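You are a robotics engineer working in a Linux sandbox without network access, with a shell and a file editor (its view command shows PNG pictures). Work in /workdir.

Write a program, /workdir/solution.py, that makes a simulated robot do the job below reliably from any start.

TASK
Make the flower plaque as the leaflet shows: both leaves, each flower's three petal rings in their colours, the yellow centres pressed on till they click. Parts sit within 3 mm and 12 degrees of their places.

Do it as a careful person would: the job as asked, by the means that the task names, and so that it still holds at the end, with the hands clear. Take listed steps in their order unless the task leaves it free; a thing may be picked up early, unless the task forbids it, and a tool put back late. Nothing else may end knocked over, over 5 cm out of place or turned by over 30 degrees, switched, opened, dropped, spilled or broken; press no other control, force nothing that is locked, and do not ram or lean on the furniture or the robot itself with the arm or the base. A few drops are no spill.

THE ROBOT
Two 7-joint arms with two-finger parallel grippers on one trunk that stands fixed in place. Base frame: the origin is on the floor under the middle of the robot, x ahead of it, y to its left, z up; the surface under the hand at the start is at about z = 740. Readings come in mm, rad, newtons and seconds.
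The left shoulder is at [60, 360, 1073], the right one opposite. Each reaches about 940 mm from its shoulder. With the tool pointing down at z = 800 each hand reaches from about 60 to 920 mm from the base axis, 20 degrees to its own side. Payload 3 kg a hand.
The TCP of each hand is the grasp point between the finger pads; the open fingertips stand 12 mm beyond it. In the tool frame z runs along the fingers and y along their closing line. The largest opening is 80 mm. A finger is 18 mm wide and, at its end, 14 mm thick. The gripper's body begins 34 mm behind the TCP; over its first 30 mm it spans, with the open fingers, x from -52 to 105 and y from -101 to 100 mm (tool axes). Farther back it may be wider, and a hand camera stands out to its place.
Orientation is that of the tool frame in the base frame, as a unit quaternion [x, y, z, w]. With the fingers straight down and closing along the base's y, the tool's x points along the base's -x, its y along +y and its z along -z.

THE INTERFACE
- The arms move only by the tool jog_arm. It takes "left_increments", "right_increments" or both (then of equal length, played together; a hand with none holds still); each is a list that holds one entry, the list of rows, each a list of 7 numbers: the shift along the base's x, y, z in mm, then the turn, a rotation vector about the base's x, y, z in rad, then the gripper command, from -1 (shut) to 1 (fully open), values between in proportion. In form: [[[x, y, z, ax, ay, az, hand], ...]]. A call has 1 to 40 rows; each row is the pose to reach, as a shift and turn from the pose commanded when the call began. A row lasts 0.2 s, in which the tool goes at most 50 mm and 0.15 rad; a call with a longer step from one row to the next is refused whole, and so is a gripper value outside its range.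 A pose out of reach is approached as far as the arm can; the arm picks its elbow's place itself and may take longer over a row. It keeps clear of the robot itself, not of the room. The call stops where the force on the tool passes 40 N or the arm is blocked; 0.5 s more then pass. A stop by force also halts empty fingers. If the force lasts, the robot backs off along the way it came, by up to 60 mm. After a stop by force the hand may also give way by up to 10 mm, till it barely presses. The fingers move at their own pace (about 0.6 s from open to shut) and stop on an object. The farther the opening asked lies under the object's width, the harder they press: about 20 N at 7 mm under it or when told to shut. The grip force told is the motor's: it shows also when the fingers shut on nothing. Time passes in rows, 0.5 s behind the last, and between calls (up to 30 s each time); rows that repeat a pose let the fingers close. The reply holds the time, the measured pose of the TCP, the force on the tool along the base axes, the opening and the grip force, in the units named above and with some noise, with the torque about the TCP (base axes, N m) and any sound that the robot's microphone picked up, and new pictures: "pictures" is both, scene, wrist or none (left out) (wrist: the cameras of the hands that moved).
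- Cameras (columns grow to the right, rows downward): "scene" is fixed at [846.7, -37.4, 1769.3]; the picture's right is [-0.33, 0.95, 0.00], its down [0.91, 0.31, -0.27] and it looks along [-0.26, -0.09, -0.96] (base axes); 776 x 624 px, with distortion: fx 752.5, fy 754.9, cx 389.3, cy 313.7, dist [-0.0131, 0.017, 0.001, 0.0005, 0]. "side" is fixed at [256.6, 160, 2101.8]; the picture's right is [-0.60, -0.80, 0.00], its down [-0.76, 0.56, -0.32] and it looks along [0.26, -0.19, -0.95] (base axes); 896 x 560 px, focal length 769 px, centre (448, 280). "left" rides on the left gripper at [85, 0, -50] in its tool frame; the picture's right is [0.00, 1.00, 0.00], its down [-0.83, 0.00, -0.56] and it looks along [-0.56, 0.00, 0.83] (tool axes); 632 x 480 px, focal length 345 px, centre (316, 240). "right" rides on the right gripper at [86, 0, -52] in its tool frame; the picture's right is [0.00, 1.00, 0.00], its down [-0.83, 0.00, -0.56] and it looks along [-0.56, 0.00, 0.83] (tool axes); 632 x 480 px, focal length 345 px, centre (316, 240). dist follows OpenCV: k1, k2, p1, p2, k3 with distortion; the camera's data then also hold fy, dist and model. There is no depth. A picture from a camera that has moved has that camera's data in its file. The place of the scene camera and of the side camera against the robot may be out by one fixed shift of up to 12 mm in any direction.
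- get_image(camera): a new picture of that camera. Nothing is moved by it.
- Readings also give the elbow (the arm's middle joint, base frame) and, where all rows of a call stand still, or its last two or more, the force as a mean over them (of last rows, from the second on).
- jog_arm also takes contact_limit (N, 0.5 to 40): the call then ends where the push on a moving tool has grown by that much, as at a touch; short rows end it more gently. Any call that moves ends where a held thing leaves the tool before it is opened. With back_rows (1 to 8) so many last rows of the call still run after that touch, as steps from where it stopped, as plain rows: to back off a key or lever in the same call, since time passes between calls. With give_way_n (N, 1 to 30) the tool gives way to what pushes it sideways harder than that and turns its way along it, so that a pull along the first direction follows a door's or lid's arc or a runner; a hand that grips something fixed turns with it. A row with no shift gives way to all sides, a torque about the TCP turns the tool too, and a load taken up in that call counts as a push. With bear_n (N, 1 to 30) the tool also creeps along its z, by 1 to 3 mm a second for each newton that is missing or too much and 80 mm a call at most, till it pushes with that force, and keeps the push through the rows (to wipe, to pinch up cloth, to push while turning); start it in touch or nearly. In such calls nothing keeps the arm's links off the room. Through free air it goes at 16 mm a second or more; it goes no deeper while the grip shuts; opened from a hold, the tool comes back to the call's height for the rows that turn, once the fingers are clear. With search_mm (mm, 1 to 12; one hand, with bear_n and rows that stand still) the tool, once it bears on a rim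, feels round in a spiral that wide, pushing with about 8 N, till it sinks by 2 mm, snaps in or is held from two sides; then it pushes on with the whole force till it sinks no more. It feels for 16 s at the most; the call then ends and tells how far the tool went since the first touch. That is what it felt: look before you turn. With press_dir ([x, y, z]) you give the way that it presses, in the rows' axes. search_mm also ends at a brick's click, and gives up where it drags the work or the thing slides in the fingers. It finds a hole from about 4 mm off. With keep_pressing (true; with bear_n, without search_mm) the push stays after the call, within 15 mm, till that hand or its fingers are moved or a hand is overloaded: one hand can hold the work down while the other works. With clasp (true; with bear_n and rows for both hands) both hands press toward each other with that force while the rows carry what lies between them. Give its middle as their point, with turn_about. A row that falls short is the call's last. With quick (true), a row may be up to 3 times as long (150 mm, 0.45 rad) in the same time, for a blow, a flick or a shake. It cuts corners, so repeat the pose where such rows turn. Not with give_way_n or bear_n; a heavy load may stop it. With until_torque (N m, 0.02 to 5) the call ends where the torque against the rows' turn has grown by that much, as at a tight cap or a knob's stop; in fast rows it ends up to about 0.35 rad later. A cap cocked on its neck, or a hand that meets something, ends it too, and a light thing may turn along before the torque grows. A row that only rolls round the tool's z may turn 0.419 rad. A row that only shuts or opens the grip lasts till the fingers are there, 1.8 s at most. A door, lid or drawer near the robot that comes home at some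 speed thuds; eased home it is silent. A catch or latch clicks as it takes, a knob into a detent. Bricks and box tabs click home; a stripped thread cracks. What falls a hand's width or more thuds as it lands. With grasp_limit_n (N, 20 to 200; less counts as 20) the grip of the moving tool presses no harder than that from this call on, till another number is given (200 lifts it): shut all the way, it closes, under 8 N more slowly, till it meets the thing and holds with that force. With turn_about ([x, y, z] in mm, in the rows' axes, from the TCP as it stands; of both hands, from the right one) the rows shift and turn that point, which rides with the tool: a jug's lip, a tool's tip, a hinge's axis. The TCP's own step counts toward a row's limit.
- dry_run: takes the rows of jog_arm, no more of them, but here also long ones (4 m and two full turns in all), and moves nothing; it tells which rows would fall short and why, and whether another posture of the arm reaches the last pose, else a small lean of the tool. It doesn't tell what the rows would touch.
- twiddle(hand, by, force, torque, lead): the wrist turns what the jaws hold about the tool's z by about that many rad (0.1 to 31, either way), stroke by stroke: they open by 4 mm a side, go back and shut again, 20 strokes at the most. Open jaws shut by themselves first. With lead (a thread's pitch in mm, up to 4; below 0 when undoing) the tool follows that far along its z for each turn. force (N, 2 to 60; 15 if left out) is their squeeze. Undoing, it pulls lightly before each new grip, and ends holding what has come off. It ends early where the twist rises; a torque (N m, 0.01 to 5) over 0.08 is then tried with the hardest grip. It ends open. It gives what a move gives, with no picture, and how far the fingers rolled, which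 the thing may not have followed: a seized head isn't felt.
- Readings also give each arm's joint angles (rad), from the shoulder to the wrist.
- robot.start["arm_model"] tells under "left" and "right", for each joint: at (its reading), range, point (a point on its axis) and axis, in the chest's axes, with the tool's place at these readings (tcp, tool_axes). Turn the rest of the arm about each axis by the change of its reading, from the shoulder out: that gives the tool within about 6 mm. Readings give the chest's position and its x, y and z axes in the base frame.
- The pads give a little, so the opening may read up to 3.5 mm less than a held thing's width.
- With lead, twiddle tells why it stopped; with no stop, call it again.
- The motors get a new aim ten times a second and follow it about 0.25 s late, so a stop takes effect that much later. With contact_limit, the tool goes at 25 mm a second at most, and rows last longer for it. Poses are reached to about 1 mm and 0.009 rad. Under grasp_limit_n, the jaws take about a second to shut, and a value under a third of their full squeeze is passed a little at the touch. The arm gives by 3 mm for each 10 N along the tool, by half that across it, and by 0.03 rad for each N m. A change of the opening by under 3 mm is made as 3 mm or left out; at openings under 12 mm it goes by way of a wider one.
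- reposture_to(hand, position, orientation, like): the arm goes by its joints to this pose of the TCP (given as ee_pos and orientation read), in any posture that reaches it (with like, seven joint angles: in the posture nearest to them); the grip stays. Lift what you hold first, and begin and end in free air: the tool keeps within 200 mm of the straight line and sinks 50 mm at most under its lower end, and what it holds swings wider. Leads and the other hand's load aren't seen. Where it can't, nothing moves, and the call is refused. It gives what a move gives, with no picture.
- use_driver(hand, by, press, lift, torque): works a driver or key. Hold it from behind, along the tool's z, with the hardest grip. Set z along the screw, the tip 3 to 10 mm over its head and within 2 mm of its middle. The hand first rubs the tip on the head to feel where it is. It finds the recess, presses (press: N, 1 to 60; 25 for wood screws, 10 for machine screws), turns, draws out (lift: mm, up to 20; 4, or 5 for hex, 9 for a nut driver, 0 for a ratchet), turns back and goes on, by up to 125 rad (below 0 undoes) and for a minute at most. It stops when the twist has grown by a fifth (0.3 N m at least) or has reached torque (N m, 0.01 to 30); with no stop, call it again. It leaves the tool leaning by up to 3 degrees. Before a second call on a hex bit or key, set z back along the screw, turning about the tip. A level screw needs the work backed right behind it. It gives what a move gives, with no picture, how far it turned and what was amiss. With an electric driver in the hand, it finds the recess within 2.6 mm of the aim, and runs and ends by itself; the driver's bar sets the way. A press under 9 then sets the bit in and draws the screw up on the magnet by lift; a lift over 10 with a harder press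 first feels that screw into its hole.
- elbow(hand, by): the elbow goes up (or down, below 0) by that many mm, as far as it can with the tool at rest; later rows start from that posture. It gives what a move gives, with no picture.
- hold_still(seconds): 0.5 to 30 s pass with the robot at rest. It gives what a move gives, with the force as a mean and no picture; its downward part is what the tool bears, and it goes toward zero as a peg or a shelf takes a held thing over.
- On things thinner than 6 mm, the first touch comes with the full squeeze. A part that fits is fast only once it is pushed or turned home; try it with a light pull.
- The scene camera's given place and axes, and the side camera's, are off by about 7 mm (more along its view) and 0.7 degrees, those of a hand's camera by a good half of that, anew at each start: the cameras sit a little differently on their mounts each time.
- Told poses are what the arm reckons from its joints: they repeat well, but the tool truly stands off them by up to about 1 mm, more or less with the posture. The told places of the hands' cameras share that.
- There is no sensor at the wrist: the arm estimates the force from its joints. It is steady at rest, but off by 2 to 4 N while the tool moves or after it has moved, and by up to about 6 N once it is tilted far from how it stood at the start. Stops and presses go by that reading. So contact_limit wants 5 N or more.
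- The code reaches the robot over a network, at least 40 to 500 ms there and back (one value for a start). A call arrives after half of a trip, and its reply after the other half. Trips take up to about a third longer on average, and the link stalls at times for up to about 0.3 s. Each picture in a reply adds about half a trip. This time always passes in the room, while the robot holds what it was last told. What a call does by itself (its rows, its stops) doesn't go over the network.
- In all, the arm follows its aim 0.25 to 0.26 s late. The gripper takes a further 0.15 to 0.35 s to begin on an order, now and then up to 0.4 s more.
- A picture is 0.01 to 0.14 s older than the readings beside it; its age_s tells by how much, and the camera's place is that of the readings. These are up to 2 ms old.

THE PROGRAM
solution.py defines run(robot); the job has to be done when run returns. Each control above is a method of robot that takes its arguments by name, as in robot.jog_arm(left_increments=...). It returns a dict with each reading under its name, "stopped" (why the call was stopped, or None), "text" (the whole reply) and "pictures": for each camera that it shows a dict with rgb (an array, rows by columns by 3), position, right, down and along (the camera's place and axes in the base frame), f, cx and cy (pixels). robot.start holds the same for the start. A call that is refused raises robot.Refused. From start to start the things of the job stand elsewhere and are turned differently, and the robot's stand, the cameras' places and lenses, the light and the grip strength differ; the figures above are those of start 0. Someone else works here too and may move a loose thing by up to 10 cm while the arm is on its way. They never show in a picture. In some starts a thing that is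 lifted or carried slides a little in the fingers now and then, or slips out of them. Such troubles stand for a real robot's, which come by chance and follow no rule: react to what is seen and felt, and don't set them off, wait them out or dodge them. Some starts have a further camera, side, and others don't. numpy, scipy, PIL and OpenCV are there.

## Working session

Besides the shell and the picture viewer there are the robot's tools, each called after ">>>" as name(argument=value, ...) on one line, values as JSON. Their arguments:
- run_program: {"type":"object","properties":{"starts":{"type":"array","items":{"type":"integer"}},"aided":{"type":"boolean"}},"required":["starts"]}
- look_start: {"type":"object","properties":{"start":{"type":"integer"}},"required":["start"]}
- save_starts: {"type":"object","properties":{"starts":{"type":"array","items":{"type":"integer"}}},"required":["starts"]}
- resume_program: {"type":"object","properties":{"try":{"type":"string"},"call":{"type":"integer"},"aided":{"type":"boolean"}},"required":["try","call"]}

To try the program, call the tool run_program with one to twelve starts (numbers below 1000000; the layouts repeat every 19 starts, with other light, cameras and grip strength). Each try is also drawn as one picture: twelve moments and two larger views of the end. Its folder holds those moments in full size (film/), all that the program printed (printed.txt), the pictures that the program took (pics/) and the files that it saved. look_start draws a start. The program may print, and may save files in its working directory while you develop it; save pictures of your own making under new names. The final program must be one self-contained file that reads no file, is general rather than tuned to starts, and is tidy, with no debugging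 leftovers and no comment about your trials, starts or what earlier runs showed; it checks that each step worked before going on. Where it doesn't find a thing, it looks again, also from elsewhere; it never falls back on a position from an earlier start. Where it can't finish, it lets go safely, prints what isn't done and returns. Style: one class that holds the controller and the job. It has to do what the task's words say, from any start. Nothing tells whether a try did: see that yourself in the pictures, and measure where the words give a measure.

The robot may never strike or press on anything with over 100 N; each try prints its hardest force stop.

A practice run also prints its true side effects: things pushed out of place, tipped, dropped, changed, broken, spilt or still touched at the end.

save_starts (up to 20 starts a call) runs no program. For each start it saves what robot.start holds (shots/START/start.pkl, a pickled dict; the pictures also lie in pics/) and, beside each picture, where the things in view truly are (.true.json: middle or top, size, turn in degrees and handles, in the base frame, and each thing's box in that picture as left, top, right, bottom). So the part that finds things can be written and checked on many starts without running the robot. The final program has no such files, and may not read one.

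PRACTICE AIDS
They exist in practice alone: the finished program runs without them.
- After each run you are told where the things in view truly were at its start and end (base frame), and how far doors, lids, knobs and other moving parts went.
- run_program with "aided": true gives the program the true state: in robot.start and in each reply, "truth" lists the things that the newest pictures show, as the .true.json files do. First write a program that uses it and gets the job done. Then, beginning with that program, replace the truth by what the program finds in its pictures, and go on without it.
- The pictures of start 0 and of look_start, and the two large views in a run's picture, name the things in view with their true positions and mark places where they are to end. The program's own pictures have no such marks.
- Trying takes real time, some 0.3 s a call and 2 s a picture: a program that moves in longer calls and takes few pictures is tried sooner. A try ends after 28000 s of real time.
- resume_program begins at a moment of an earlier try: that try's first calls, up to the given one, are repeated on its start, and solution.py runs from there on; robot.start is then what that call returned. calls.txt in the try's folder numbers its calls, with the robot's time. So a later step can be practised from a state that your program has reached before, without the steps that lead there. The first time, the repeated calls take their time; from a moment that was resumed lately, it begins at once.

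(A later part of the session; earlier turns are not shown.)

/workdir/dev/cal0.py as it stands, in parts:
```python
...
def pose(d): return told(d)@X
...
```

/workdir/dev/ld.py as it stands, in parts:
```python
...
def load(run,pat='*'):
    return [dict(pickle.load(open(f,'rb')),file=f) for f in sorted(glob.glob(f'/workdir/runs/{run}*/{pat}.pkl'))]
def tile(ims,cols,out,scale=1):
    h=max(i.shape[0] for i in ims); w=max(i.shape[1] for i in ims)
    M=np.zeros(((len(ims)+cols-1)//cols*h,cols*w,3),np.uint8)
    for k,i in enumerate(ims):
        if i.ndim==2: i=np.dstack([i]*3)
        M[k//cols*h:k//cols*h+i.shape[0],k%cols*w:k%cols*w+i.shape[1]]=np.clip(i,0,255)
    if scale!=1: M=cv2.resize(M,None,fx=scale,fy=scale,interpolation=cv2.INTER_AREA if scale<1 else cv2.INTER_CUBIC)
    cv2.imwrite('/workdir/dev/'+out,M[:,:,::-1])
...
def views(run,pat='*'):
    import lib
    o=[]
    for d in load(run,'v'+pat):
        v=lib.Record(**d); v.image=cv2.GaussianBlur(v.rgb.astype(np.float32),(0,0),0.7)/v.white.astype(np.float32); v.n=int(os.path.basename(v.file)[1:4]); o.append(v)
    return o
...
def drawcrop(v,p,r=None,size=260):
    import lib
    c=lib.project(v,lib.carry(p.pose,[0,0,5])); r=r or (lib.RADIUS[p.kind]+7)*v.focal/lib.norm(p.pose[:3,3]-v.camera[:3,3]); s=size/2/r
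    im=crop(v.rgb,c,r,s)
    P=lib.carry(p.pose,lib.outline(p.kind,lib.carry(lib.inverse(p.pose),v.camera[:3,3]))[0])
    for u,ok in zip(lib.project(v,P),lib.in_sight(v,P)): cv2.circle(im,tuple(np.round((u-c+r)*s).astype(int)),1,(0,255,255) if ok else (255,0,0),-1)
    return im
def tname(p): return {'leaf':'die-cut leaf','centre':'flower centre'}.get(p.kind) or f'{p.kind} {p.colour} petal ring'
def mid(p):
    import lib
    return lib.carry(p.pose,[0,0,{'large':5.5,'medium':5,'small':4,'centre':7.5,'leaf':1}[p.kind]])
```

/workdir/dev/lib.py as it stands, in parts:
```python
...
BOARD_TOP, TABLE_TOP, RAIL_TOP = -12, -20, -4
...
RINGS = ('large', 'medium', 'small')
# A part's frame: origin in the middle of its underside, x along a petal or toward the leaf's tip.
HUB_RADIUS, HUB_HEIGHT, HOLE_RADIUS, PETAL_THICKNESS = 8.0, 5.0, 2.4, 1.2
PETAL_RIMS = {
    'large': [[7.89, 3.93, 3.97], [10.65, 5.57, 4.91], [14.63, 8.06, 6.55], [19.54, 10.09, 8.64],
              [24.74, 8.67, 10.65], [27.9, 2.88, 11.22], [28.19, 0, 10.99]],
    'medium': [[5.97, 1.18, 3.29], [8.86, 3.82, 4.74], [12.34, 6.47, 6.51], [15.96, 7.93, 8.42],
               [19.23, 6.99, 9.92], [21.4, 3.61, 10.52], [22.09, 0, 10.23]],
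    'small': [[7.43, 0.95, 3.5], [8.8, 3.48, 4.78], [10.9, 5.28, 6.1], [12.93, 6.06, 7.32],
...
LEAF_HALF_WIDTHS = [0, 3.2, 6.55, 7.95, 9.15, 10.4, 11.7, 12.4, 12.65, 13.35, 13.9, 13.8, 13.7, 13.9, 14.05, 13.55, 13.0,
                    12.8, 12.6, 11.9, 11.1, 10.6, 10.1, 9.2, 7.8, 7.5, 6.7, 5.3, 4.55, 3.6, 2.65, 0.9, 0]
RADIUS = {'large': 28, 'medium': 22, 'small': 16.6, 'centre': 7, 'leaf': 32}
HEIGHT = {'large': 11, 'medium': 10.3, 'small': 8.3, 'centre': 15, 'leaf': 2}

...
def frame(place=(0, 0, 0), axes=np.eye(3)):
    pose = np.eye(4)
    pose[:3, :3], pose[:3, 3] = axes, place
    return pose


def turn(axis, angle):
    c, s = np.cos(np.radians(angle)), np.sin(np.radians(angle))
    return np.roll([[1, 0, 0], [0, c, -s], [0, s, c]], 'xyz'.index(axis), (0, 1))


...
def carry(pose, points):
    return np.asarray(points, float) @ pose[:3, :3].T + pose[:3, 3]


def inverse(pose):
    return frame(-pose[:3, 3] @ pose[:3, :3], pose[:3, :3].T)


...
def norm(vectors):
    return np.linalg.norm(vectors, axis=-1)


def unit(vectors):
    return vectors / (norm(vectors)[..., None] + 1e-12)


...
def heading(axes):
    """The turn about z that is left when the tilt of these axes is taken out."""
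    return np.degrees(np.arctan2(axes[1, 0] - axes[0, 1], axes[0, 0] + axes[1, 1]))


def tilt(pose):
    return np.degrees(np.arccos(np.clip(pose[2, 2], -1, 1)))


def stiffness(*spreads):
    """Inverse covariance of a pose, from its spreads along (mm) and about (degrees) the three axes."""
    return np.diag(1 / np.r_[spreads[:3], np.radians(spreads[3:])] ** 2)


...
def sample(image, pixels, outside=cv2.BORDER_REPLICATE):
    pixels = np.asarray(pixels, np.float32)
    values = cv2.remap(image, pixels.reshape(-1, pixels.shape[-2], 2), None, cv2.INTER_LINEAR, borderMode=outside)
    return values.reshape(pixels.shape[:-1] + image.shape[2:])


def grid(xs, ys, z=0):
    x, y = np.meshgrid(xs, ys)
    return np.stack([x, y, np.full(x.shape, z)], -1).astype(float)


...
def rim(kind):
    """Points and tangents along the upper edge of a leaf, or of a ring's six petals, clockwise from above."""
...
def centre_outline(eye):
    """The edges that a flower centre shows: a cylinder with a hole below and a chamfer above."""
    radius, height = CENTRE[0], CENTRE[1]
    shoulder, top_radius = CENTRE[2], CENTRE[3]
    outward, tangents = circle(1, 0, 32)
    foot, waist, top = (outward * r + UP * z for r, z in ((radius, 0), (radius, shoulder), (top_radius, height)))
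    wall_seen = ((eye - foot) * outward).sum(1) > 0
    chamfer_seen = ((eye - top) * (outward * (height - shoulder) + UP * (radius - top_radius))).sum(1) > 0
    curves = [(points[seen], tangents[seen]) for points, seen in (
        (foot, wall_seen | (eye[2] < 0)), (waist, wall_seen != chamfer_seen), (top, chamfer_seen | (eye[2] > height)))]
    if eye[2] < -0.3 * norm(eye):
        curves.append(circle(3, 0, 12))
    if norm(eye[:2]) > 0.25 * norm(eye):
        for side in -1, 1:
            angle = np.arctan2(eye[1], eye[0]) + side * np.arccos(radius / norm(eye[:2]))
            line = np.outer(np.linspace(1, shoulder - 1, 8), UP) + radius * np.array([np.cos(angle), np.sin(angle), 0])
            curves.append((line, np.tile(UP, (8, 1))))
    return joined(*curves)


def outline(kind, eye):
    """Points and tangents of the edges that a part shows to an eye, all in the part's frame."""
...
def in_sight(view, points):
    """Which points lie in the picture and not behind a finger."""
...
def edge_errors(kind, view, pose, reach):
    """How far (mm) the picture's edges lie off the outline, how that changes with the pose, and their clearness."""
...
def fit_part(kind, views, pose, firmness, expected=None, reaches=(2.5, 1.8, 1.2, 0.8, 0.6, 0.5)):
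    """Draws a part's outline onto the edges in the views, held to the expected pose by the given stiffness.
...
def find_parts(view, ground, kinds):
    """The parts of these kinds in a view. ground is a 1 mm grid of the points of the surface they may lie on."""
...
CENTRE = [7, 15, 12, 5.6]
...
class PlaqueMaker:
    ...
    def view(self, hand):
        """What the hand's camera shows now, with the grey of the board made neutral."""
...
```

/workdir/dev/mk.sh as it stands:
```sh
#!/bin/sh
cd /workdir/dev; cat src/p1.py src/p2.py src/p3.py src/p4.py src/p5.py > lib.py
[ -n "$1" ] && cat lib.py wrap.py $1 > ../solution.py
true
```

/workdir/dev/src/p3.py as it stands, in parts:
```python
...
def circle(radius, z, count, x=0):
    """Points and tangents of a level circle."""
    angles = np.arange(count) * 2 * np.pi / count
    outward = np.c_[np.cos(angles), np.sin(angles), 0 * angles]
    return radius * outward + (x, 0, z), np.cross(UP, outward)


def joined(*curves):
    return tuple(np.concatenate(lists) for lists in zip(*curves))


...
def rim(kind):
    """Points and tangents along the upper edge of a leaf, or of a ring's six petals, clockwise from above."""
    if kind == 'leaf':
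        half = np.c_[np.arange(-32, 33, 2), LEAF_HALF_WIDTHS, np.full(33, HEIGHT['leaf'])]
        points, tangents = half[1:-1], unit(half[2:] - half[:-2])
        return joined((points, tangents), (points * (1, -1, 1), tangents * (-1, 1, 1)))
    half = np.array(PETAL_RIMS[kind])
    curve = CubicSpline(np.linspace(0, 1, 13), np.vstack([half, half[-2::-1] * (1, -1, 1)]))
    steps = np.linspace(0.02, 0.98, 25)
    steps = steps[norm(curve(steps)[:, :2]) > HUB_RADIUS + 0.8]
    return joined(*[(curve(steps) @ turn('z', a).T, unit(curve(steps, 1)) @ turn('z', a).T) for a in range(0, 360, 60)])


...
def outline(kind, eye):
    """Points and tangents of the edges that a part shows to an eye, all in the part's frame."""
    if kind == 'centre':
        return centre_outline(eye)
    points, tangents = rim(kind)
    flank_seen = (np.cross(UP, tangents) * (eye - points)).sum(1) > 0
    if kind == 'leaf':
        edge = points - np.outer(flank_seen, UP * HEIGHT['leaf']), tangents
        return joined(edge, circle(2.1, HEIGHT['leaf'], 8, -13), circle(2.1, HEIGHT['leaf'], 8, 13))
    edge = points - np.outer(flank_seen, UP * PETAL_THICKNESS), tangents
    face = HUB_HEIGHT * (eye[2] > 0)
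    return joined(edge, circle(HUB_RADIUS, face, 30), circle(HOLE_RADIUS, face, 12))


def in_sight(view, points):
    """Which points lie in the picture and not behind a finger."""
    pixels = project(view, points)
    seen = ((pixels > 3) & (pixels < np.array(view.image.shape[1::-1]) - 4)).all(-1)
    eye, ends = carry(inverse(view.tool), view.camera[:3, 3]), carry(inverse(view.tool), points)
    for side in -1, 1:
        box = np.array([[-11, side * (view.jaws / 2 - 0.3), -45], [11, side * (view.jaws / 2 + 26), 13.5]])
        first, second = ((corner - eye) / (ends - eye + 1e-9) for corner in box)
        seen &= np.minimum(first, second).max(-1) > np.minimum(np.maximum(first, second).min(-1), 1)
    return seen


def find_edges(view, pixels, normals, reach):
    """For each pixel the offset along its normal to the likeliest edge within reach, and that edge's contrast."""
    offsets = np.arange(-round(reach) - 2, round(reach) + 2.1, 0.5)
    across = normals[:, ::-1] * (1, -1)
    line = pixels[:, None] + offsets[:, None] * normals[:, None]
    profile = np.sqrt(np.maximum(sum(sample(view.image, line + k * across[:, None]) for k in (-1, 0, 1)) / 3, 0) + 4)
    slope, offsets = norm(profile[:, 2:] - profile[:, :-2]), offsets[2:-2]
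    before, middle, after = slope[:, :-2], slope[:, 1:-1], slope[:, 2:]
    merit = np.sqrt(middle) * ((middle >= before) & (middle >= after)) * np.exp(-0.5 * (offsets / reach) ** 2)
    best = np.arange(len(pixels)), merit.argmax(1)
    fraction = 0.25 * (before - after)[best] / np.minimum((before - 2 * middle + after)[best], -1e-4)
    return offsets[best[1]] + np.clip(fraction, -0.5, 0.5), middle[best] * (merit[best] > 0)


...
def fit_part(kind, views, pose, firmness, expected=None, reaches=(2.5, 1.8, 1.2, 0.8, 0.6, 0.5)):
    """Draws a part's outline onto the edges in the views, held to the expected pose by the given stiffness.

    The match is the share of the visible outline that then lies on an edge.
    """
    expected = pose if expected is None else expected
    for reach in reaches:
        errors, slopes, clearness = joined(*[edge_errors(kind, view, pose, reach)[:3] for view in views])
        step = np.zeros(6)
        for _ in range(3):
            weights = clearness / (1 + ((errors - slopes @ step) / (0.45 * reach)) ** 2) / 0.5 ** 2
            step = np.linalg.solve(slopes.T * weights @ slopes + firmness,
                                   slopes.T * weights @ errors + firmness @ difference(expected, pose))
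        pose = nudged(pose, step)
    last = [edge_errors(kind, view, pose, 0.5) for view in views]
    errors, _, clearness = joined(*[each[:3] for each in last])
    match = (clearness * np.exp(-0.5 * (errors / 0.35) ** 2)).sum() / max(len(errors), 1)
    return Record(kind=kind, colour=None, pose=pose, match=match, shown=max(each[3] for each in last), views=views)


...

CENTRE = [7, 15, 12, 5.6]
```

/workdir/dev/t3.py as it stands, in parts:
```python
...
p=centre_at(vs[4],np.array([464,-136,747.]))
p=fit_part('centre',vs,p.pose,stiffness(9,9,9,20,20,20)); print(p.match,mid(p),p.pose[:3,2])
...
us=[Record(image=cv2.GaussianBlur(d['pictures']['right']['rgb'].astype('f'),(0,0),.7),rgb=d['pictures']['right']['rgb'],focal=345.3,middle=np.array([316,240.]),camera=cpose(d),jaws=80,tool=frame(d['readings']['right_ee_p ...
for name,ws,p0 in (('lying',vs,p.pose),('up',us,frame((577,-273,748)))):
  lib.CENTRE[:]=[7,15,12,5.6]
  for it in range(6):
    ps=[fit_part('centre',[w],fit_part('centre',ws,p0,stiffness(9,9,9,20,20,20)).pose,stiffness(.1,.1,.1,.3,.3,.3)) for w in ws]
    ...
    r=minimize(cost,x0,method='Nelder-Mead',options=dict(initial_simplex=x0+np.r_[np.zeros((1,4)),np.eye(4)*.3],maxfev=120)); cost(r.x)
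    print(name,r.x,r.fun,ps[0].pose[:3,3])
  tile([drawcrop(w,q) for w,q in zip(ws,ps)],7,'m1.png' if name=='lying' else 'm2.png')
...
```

View /workdir/dev/m1.png

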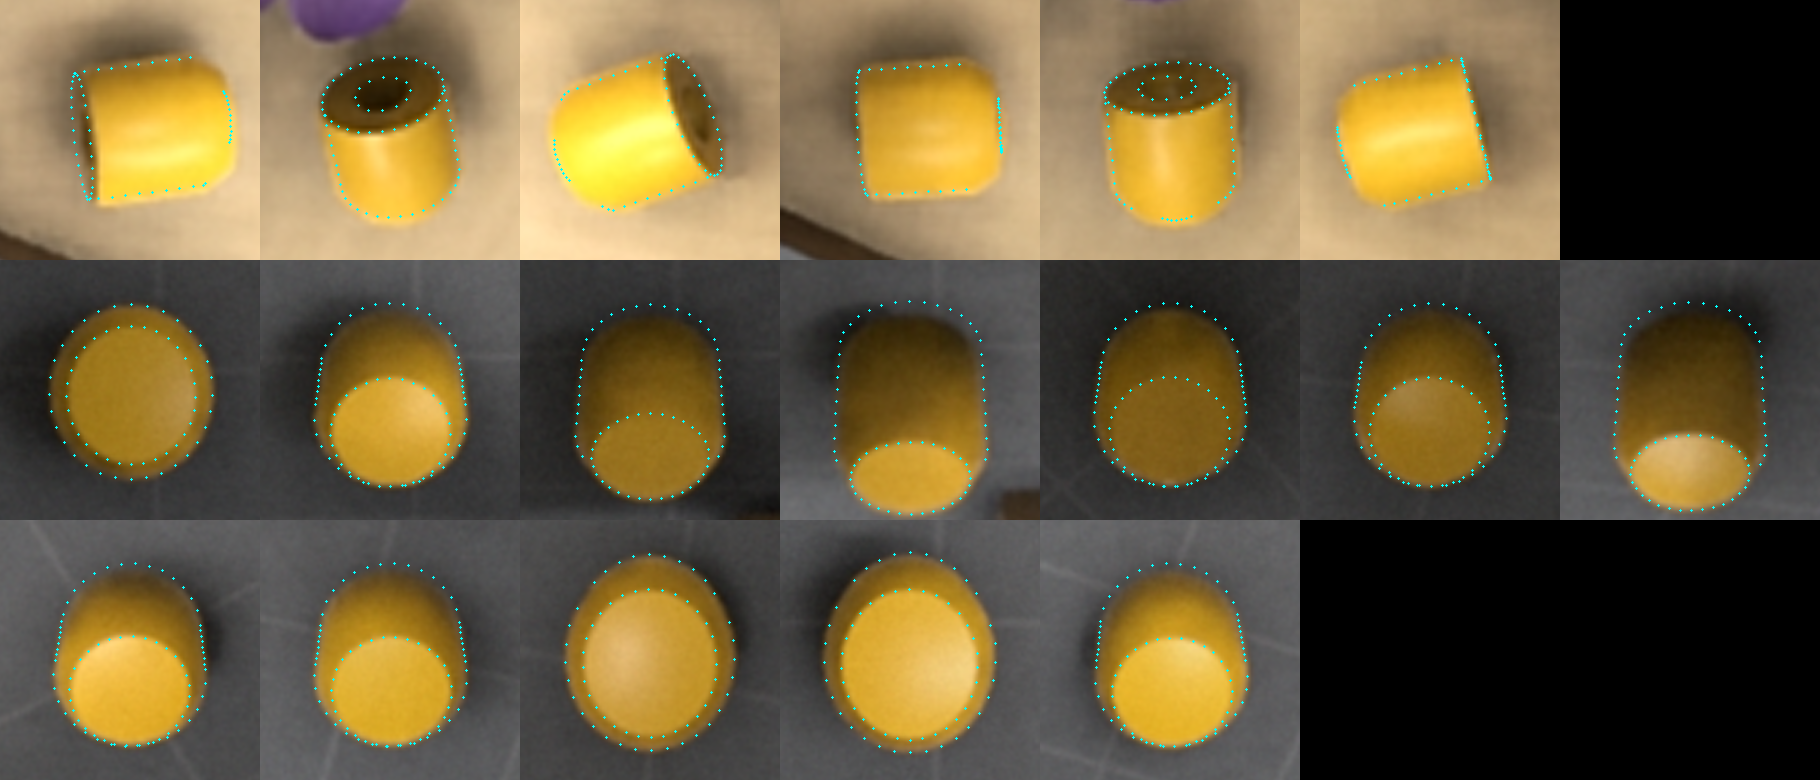

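```bash
cd /workdir/dev; python - <<'E'
s=open('src/p3.py').read()
s=s.replace("""    profile = np.sqrt(np.maximum(sum(sample(view.image, line + k * across[:, None]) for k in (-1, 0, 1)) / 3, 0) + 4)
    slope, offsets = norm(profile[:, 2:] - profile[:, :-2]), offsets[2:-2]
""","""    profile = np.mean([sample(view.image, line + k * across[:, None]) ** GAMMA[0] for k in (-1, 0, 1)], 0)
    level = profile.mean((1, 2))[:, None] ** (1 / GAMMA[0]) + 4
    slope, offsets = norm(profile[:, 2:] - profile[:, :-2]) / (2 * GAMMA[0] * level ** (GAMMA[0] - 0.5)), offsets[2:-2]
""").replace("CENTRE = [7, 15, 12, 5.6]","CENTRE = [7, 15, 12, 5.6]\nGAMMA = [2.0]")
open('src/p3.py','w').write(s)
s=open('t3.py').read()
s=s.replace("for name,ws,p0 in (('lying',vs,p.pose),('up',us,frame((577,-273,748)))):","for G,(name,ws,p0) in product((1,1.5,2.2,2),(('lying',vs,p.pose),('up',us,frame((577,-273,748))))):\n  lib.GAMMA[0]=G").replace("range(6)","range(3)").replace("    print(name,","  print(G,name,").replace("[7,15,12,5.6]","[7,14.6,12,5.4]")
open('t3.py','w').write(s)
E
./mk.sh; python t3.py
```

```text
0.5981996981205752 [ 464.152 -136.095  747.009] [-0.539  0.842  0.017]
1 lying [ 6.847 14.213 11.191  4.658] -0.7209927858319195 [ 468.062 -142.236  746.84 ]
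1 up [ 7.246 14.303 11.314  5.59 ] -0.8014540798174806 [ 576.995 -272.8    747.923]
1.5 lying [ 7.017 14.154 11.11   4.793] -0.7093054683953747 [ 468.015 -142.166  746.794]
1.5 up [ 7.192 14.388 11.422  5.55 ] -0.8199320254271503 [ 576.996 -272.795  747.802]
2.2 lying [ 7.108 14.045 10.993  5.017] -0.7062733701899168 [ 468.032 -142.164  746.868]
2.2 up [ 7.146 14.424 11.488  5.522] -0.8283400104049355 [ 577.005 -272.799  747.727]
2 lying [ 7.085 14.151 11.211  4.907] -0.7038838613575318 [ 468.029 -142.172  746.862]
2 up [ 7.15  14.37  11.456  5.535] -0.8279633452071221 [ 576.997 -272.8    747.76 ]
```

View /workdir/dev/m1.png

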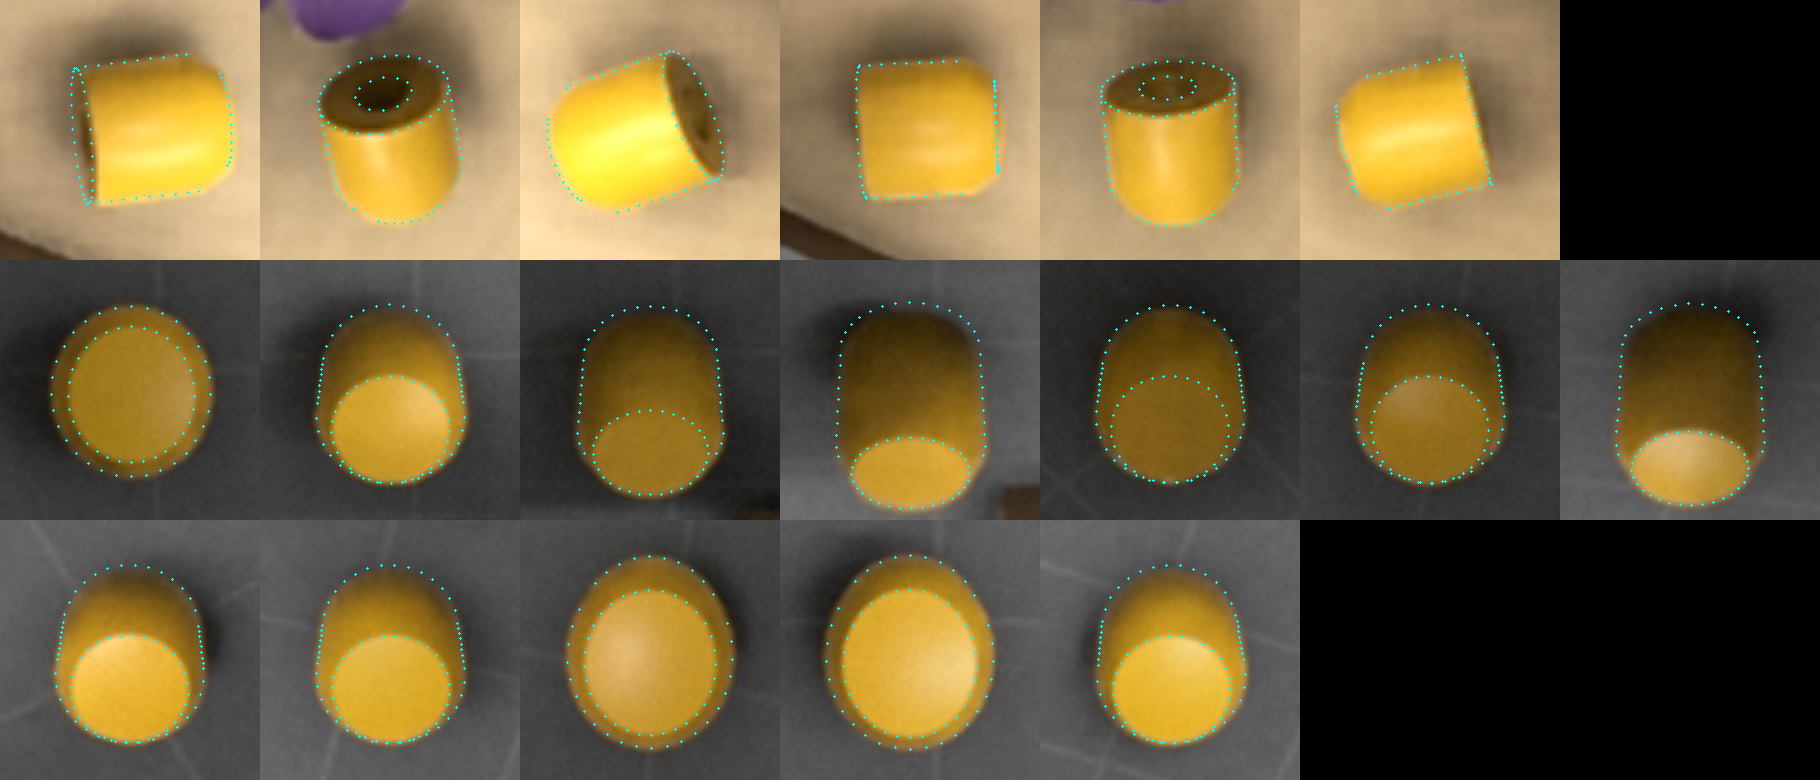

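```bash
cd /workdir/dev; python - <<'E'
s=open('src/p3.py').read()
s=s.replace("""    profile = np.mean([sample(view.image, line + k * across[:, None]) ** GAMMA[0] for k in (-1, 0, 1)], 0)
    level = profile.mean((1, 2))[:, None] ** (1 / GAMMA[0]) + 4
    slope, offsets = norm(profile[:, 2:] - profile[:, :-2]) / (2 * GAMMA[0] * level ** (GAMMA[0] - 0.5)), offsets[2:-2]
""","""    light = np.mean([sample(view.image, line + k * across[:, None]) ** 2 for k in (-1, 0, 1)], 0)
    level = np.sqrt(light.mean((1, 2)))[:, None] + 4
    slope, offsets = norm(light[:, 2:] - light[:, :-2]) / (4 * level ** 1.5), offsets[2:-2]
""").replace("CENTRE = [7, 15, 12, 5.6]\nGAMMA = [2.0]\n\n\n","")
s=s.replace("""    radius, height = CENTRE[0], CENTRE[1]
    shoulder, top_radius = CENTRE[2], CENTRE[3]
""","""    radius, height, shoulder, top_radius = RADIUS['centre'], HEIGHT['centre'], 11.4, 5.5
""")
open('src/p3.py','w').write(s)
s=open('src/p1.py').read()
s=s.replace("'centre': 7,","'centre': 7.1,").replace("'centre': 15,","'centre': 14.4,")
open('src/p1.py','w').write(s)
E
./mk.sh
cat >> ld.py <<'E'
def oldviews(run,pat):
    import lib
    from cal0 import pose as cpose
    return [lib.Record(image=cv2.GaussianBlur(d['pictures']['right']['rgb'].astype('f'),(0,0),.7),rgb=d['pictures']['right']['rgb'],focal=345.3,middle=np.array([316,240.]),camera=cpose(d),jaws=d['readings']['right_opening'],hand='right',truth=d.get('truth'),tool=lib.frame(d['readings']['right_ee_pos'],Rot.from_quat(d['readings']['right_orientation']).as_matrix())) for d in load(run,pat)]
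E
cat > t4.py <<'E'
from ld import *
import lib
from lib import *
out=[]
for kind,pat,c,yaw in [('large','*large_pink',(676,-397,748),-3),('medium','*medium_purple',(642,-322,748),55),('small','*small_cream',(608,-402,748),-4),('leaf','*leaf',(768,-185,756),-94)]:
    ws=oldviews('004',pat); p0=frame(c,turn('z',yaw))
    def get(): return np.array(lib.LEAF_HALF_WIDTHS,float) if kind=='leaf' else np.r_[np.ravel(lib.PETAL_RIMS[kind]),lib.HUB_RADIUS,lib.HOLE_RADIUS,lib.HUB_HEIGHT,lib.PETAL_THICKNESS]
    def put(x):
        if kind=='leaf': lib.LEAF_HALF_WIDTHS[:]=x
        else: lib.PETAL_RIMS[kind]=x[:21].reshape(7,3).tolist(); lib.HUB_RADIUS,lib.HOLE_RADIUS,lib.HUB_HEIGHT,lib.PETAL_THICKNESS=x[21:]
        rim.cache_clear()
    x0=get()
    for it in range(5):
        j=fit_part(kind,ws,p0,stiffness(9,9,.01 if kind!='leaf' else .3,.05,.05,20)); ps=[fit_part(kind,[w],j.pose,stiffness(.1,.1,.1,.1,.1,.2)) for w in ws]
        A=[];b=[];W=[]; x=get()
        for w,q in zip(ws,ps):
            eye=carry(inverse(q.pose),w.camera[:3,3]); P=outline(kind,eye)[0]; seen=in_sight(w,carry(q.pose,P))
            e,S,cl,_=edge_errors(kind,w,q.pose,0.5); J=[]
            for k in range(len(x)):
                y=x.copy(); y[k]+=1e-5; put(y); Q=outline(kind,eye)[0]; J.append((((Q-P)@q.pose[:3,:3].T)[seen]*S[:,:3]).sum(1)/1e-5)
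            put(x); A.append(np.array(J).T); b.append(e); W.append(cl/(1+(e/.2)**2))
        A=np.vstack(A);b=np.concatenate(b);W=np.concatenate(W); A[abs(A)>100]=0
        lam=np.full(len(x),1.0); 
        if kind!='leaf': lam[19]=1e6
        x=x+np.linalg.solve(A.T*W@A+np.diag(lam),A.T*W@b+lam*(x0-x)); put(x)
    print(kind,j.pose[:3,3],heading(j.pose),np.median(abs(b))*1.48,np.mean([q.match for q in ps])); print(x.round(2).tolist() if kind=='leaf' else (x[:21].reshape(7,3).round(2).tolist(),x[21:]))
    out+=[drawcrop(w,q,size=400) for w,q in list(zip(ws,ps))[1:4]]
tile(out,4,'m1.png')
E
python t4.py
```

```text
large [ 676.016 -396.779  748.009] -2.88471775480903 0.07974084970056236 0.9169818826066655
([[7.94, 3.66, 4.12], [10.64, 5.33, 5.18], [14.72, 8.12, 6.42], [19.36, 9.88, 8.94], [24.67, 8.41, 10.97], [27.73, 3.06, 11.54], [28.12, -0.0, 11.22]], array([7.954, 2.574, 5.273, 0.69 ]))
medium [ 641.94  -321.812  748.008] 54.63243202488835 0.06323223708806752 0.9639402828698351
([[5.99, 1.16, 3.29], [8.94, 3.66, 4.8], [12.45, 6.37, 6.61], [15.84, 7.81, 8.43], [19.24, 7.0, 10.07], [21.4, 3.5, 10.73], [22.11, -0.0, 10.4]], array([ 7.963,  2.581,  5.364, -0.079]))
small [ 608.063 -401.85   748.006] -3.783122154739262 0.056213878713524484 0.9549127174383027
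([[7.32, 0.99, 3.56], [8.81, 3.29, 4.91], [10.92, 5.14, 6.28], [12.83, 5.94, 7.47], [14.88, 5.21, 8.43], [16.23, 2.52, 8.6], [16.63, 0.0, 8.23]], array([ 7.987,  2.58 ,  5.291, -0.057]))
leaf [ 768.036 -184.67   756.39 ] -93.97687488468563 0.13816899009680506 0.9120165699854713
[0.0, 3.21, 6.36, 7.78, 9.16, 10.47, 11.72, 12.22, 12.49, 13.18, 13.75, 13.63, 13.51, 13.72, 13.86, 13.35, 12.82, 12.63, 12.42, 11.69, 10.86, 10.4, 9.89, 8.94, 7.85, 7.38, 6.63, 5.54, 4.43, 3.39, 2.46, 0.77, 0.0]
```

View /workdir/dev/m1.png

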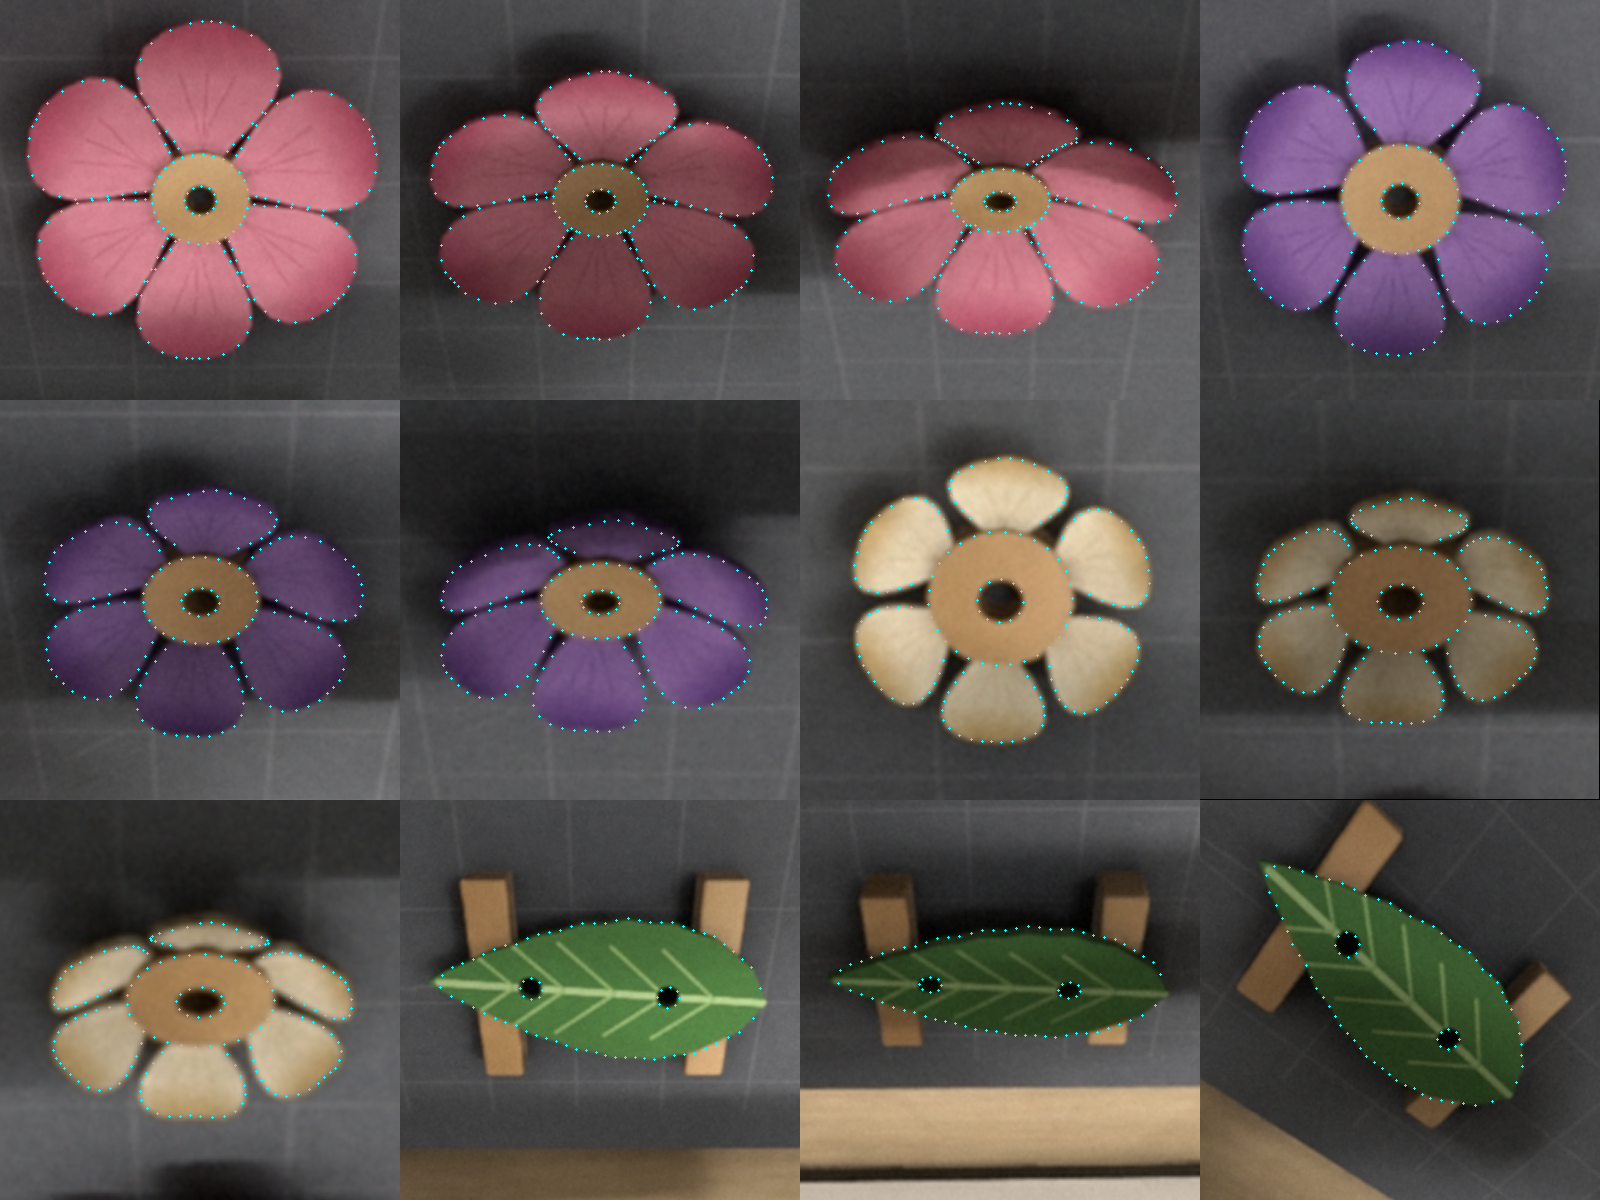

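```bash
cd /workdir/dev; python - <<'E'
s=open('src/p3.py').read()
a=s.index("    points, tangents = rim(kind)\n    flank_seen"); b=s.index("def in_sight")
s=s[:a]+'''    if kind == 'leaf':
        return joined(rim(kind), circle(2.1, HEIGHT['leaf'], 8, -13), circle(2.1, HEIGHT['leaf'], 8, 13))
    face = HUB_HEIGHT * (eye[2] > 0)
    return joined(rim(kind), circle(HUB_RADIUS, face, 30), circle(HOLE_RADIUS, face, 12))


'''+s[b:]
s=s.replace(", clockwise from above.",".")
open('src/p3.py','w').write(s)
s=open('t4.py').read().replace(",748)",",748.3)").replace(",756)",",756.3)")
open('t4.py','w').write(s)
E
./mk.sh; python t4.py
```

```text
large [ 675.99  -396.81   748.302] -2.878208019936324 0.057068666895600466 0.9637012433763358
([[8.02, 3.65, 4.21], [10.71, 5.42, 5.04], [14.7, 8.0, 6.66], [19.44, 9.96, 8.69], [24.74, 8.36, 10.72], [27.74, 3.05, 11.32], [28.12, -0.0, 11.01]], array([7.943, 2.571, 5.121, 1.2  ]))
medium [ 641.926 -321.818  748.301] 54.64609578713374 0.061934125535374994 0.9645232253449579
([[5.99, 1.16, 3.3], [8.98, 3.69, 4.7], [12.49, 6.38, 6.5], [15.9, 7.8, 8.33], [19.25, 6.94, 9.94], [21.36, 3.5, 10.58], [22.07, -0.0, 10.26]], array([7.956, 2.578, 5.183, 1.2  ]))
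small [ 608.05  -401.86   748.301] -3.7825936080940967 0.05629212555496461 0.9558125213076628
([[7.32, 1.01, 3.54], [8.86, 3.34, 4.78], [10.98, 5.17, 6.15], [12.92, 5.94, 7.34], [14.9, 5.16, 8.26], [16.2, 2.54, 8.42], [16.61, -0.0, 8.06]], array([7.977, 2.578, 5.088, 1.2  ]))
leaf [ 767.884 -184.698  756.527] -93.96507856483461 0.09615008909199516 0.9509368045217027
[0.0, 3.19, 6.37, 7.77, 9.17, 10.46, 11.73, 12.26, 12.54, 13.22, 13.84, 13.73, 13.6, 13.8, 13.95, 13.44, 12.91, 12.72, 12.53, 11.77, 10.95, 10.5, 9.99, 9.03, 7.95, 7.37, 6.59, 5.42, 4.43, 3.46, 2.51, 0.7, 0.0]
```

```bash
cd /workdir/dev; python - <<'E'
s=open('src/p1.py').read()
a=s.index("HUB_RADIUS, HUB_HEIGHT"); b=s.index("RADIUS = {")
s=s[:a]+'''HUB_RADIUS, HUB_HEIGHT, HOLE_RADIUS = 8.0, 5.0, 2.55
PETAL_RIMS = {
    'large': [[8.02, 3.65, 4.1], [10.71, 5.42, 4.95], [14.7, 8.0, 6.55], [19.44, 9.96, 8.6],
              [24.74, 8.36, 10.6], [27.74, 3.05, 11.2], [28.12, 0, 10.9]],
    'medium': [[5.99, 1.16, 3.2], [8.98, 3.69, 4.6], [12.49, 6.38, 6.4], [15.9, 7.8, 8.2],
               [19.25, 6.94, 9.8], [21.36, 3.5, 10.45], [22.07, 0, 10.15]],
    'small': [[7.32, 1.01, 3.45], [8.86, 3.34, 4.7], [10.98, 5.17, 6.05], [12.92, 5.94, 7.25],
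              [14.9, 5.16, 8.15], [16.2, 2.54, 8.3], [16.61, 0, 7.95]]}
LEAF_HALF_WIDTHS = [0, 3.2, 6.35, 7.75, 9.15, 10.45, 11.75, 12.25, 12.55, 13.2, 13.85, 13.75, 13.6, 13.8, 13.95, 13.45,
                    12.9, 12.7, 12.55, 11.75, 10.95, 10.5, 10.0, 9.05, 7.95, 7.35, 6.6, 5.4, 4.45, 3.45, 2.5, 0.7, 0]
'''+s[b:]
open('src/p1.py','w').write(s)
E
./mk.sh
cat > t5.py <<'E'
from ld import *
import sys,time
from lib import *
bad=[];good=[]
for run in sys.argv[1:]:
    T=pickle.load(open(glob.glob(f'/workdir/runs/{run}*/truth.pkl')[0],'rb')); T=[t for t in T if 'plaque' not in t['name'] and 'board' not in t['name']]
    best={}
    for v in views(run):
        if v.tag=='' : continue
        t0=time.time()
        g=carry(v.plaque,grid(np.arange(-420,420),np.arange(-230,185),BOARD_TOP))
        P=find_parts(v,g,RINGS+('centre','leaf')); line=[]
        for p in P:
            t=min(T,key=lambda t:norm(t['centre']-mid(p))); e=mid(p)-t['centre']
            ok=norm(e)<8 and t['name']==tname(p) and abs(tilt(p.pose)-t['tilt'])<12
            inc=np.degrees(np.arccos(unit(v.camera[:3,3]-p.pose[:3,3])@p.pose[:3,2]))
            if ok:
                good.append((p.kind,p.colour,p.match,getattr(p,'score',0),*e,tilt(p.pose)-t['tilt'],*getattr(p,'tint',(0,0)),v.tag=='survey',inc))
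                if v.tag=='survey': best[tuple(t['centre'])]=max(best.get(tuple(t['centre']),0),p.match)
            elif p.match>0.35: bad.append((v,p,t if norm(e)<12 else None))
    print(run,time.time()-t0,[(t['name'][:10],t['tilt'],round(best.get(tuple(t['centre']),0),2)) for t in T if best.get(tuple(t['centre']),0)<0.8])
for k in RINGS+('centre','leaf'):
    G=np.array([g[2:] for g in good if g[0]==k],float); print(k,len(G),'match',np.percentile(G[:,0],[0,10,50]),'score',np.percentile(G[:,1],[0,10,50]),'err',G[:,2:6].std(0))
for c in ('pink','purple','cream'):
    G=np.array([g[8:10] for g in good if g[1]==c]); print(c,G.min(0),G.max(0),G.sum(1).min(),G.sum(1).max())
bad.sort(key=lambda b:-b[1].match); ims=[]
for v,p,t in bad[:32]:
    im=drawcrop(v,p,size=200); cv2.putText(im,f"{p.kind} {p.match:.2f} {getattr(p,'score',0):.2f} T{tilt(p.pose):.0f}",(2,14),0,.5,(255,255,255)); 
    cv2.putText(im,f"{p.colour} s{p.shown:.1f} "+(f"{t['name'][:9]} T{t['tilt']}" if t else ''),(2,194),0,.42,(255,255,255)); ims.append(im)
print(len(bad)); tile(ims,8,'m1.png')
E
python t5.py 007_start5 007_start16
```

```text
007_start5 0.14447975158691406 [('large pink', 32, np.float64(0.72)), ('large crea', 34, np.float64(0.74)), ('large purp', 0, np.float64(0.77)), ('flower cen', 0, np.float64(0.77)), ('flower cen', 90, np.float64(0.47))]
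007_start16 1.0101768970489502 [('large pink', 30, np.float64(0.69)), ('medium pur', 39, np.float64(0.71))]
large 34 match [0.595 0.645 0.85 ] score [0.313 0.38  0.548] err [1.377 1.33  1.291 1.797]
medium 35 match [0.601 0.709 0.888] score [0.325 0.415 0.598] err [1.185 0.807 0.993 0.686]
small 41 match [0.    0.687 0.861] score [0.397 0.48  0.668] err [1.953 1.661 1.083 1.325]
centre 33 match [0.    0.095 0.802] score [0. 0. 0.] err [1.847 1.394 2.071 0.281]
leaf 27 match [0.356 0.525 0.803] score [0. 0. 0.] err [1.553 1.807 0.785 0.103]
pink [0.307 0.059] [0.58  0.126] 0.38227487 0.7059555
purple [0.246 0.321] [0.34  0.431] 0.5669112 0.7514981
cream [ 0.013 -0.25 ] [ 0.111 -0.1  ] -0.15622473 -0.08690357
155
```

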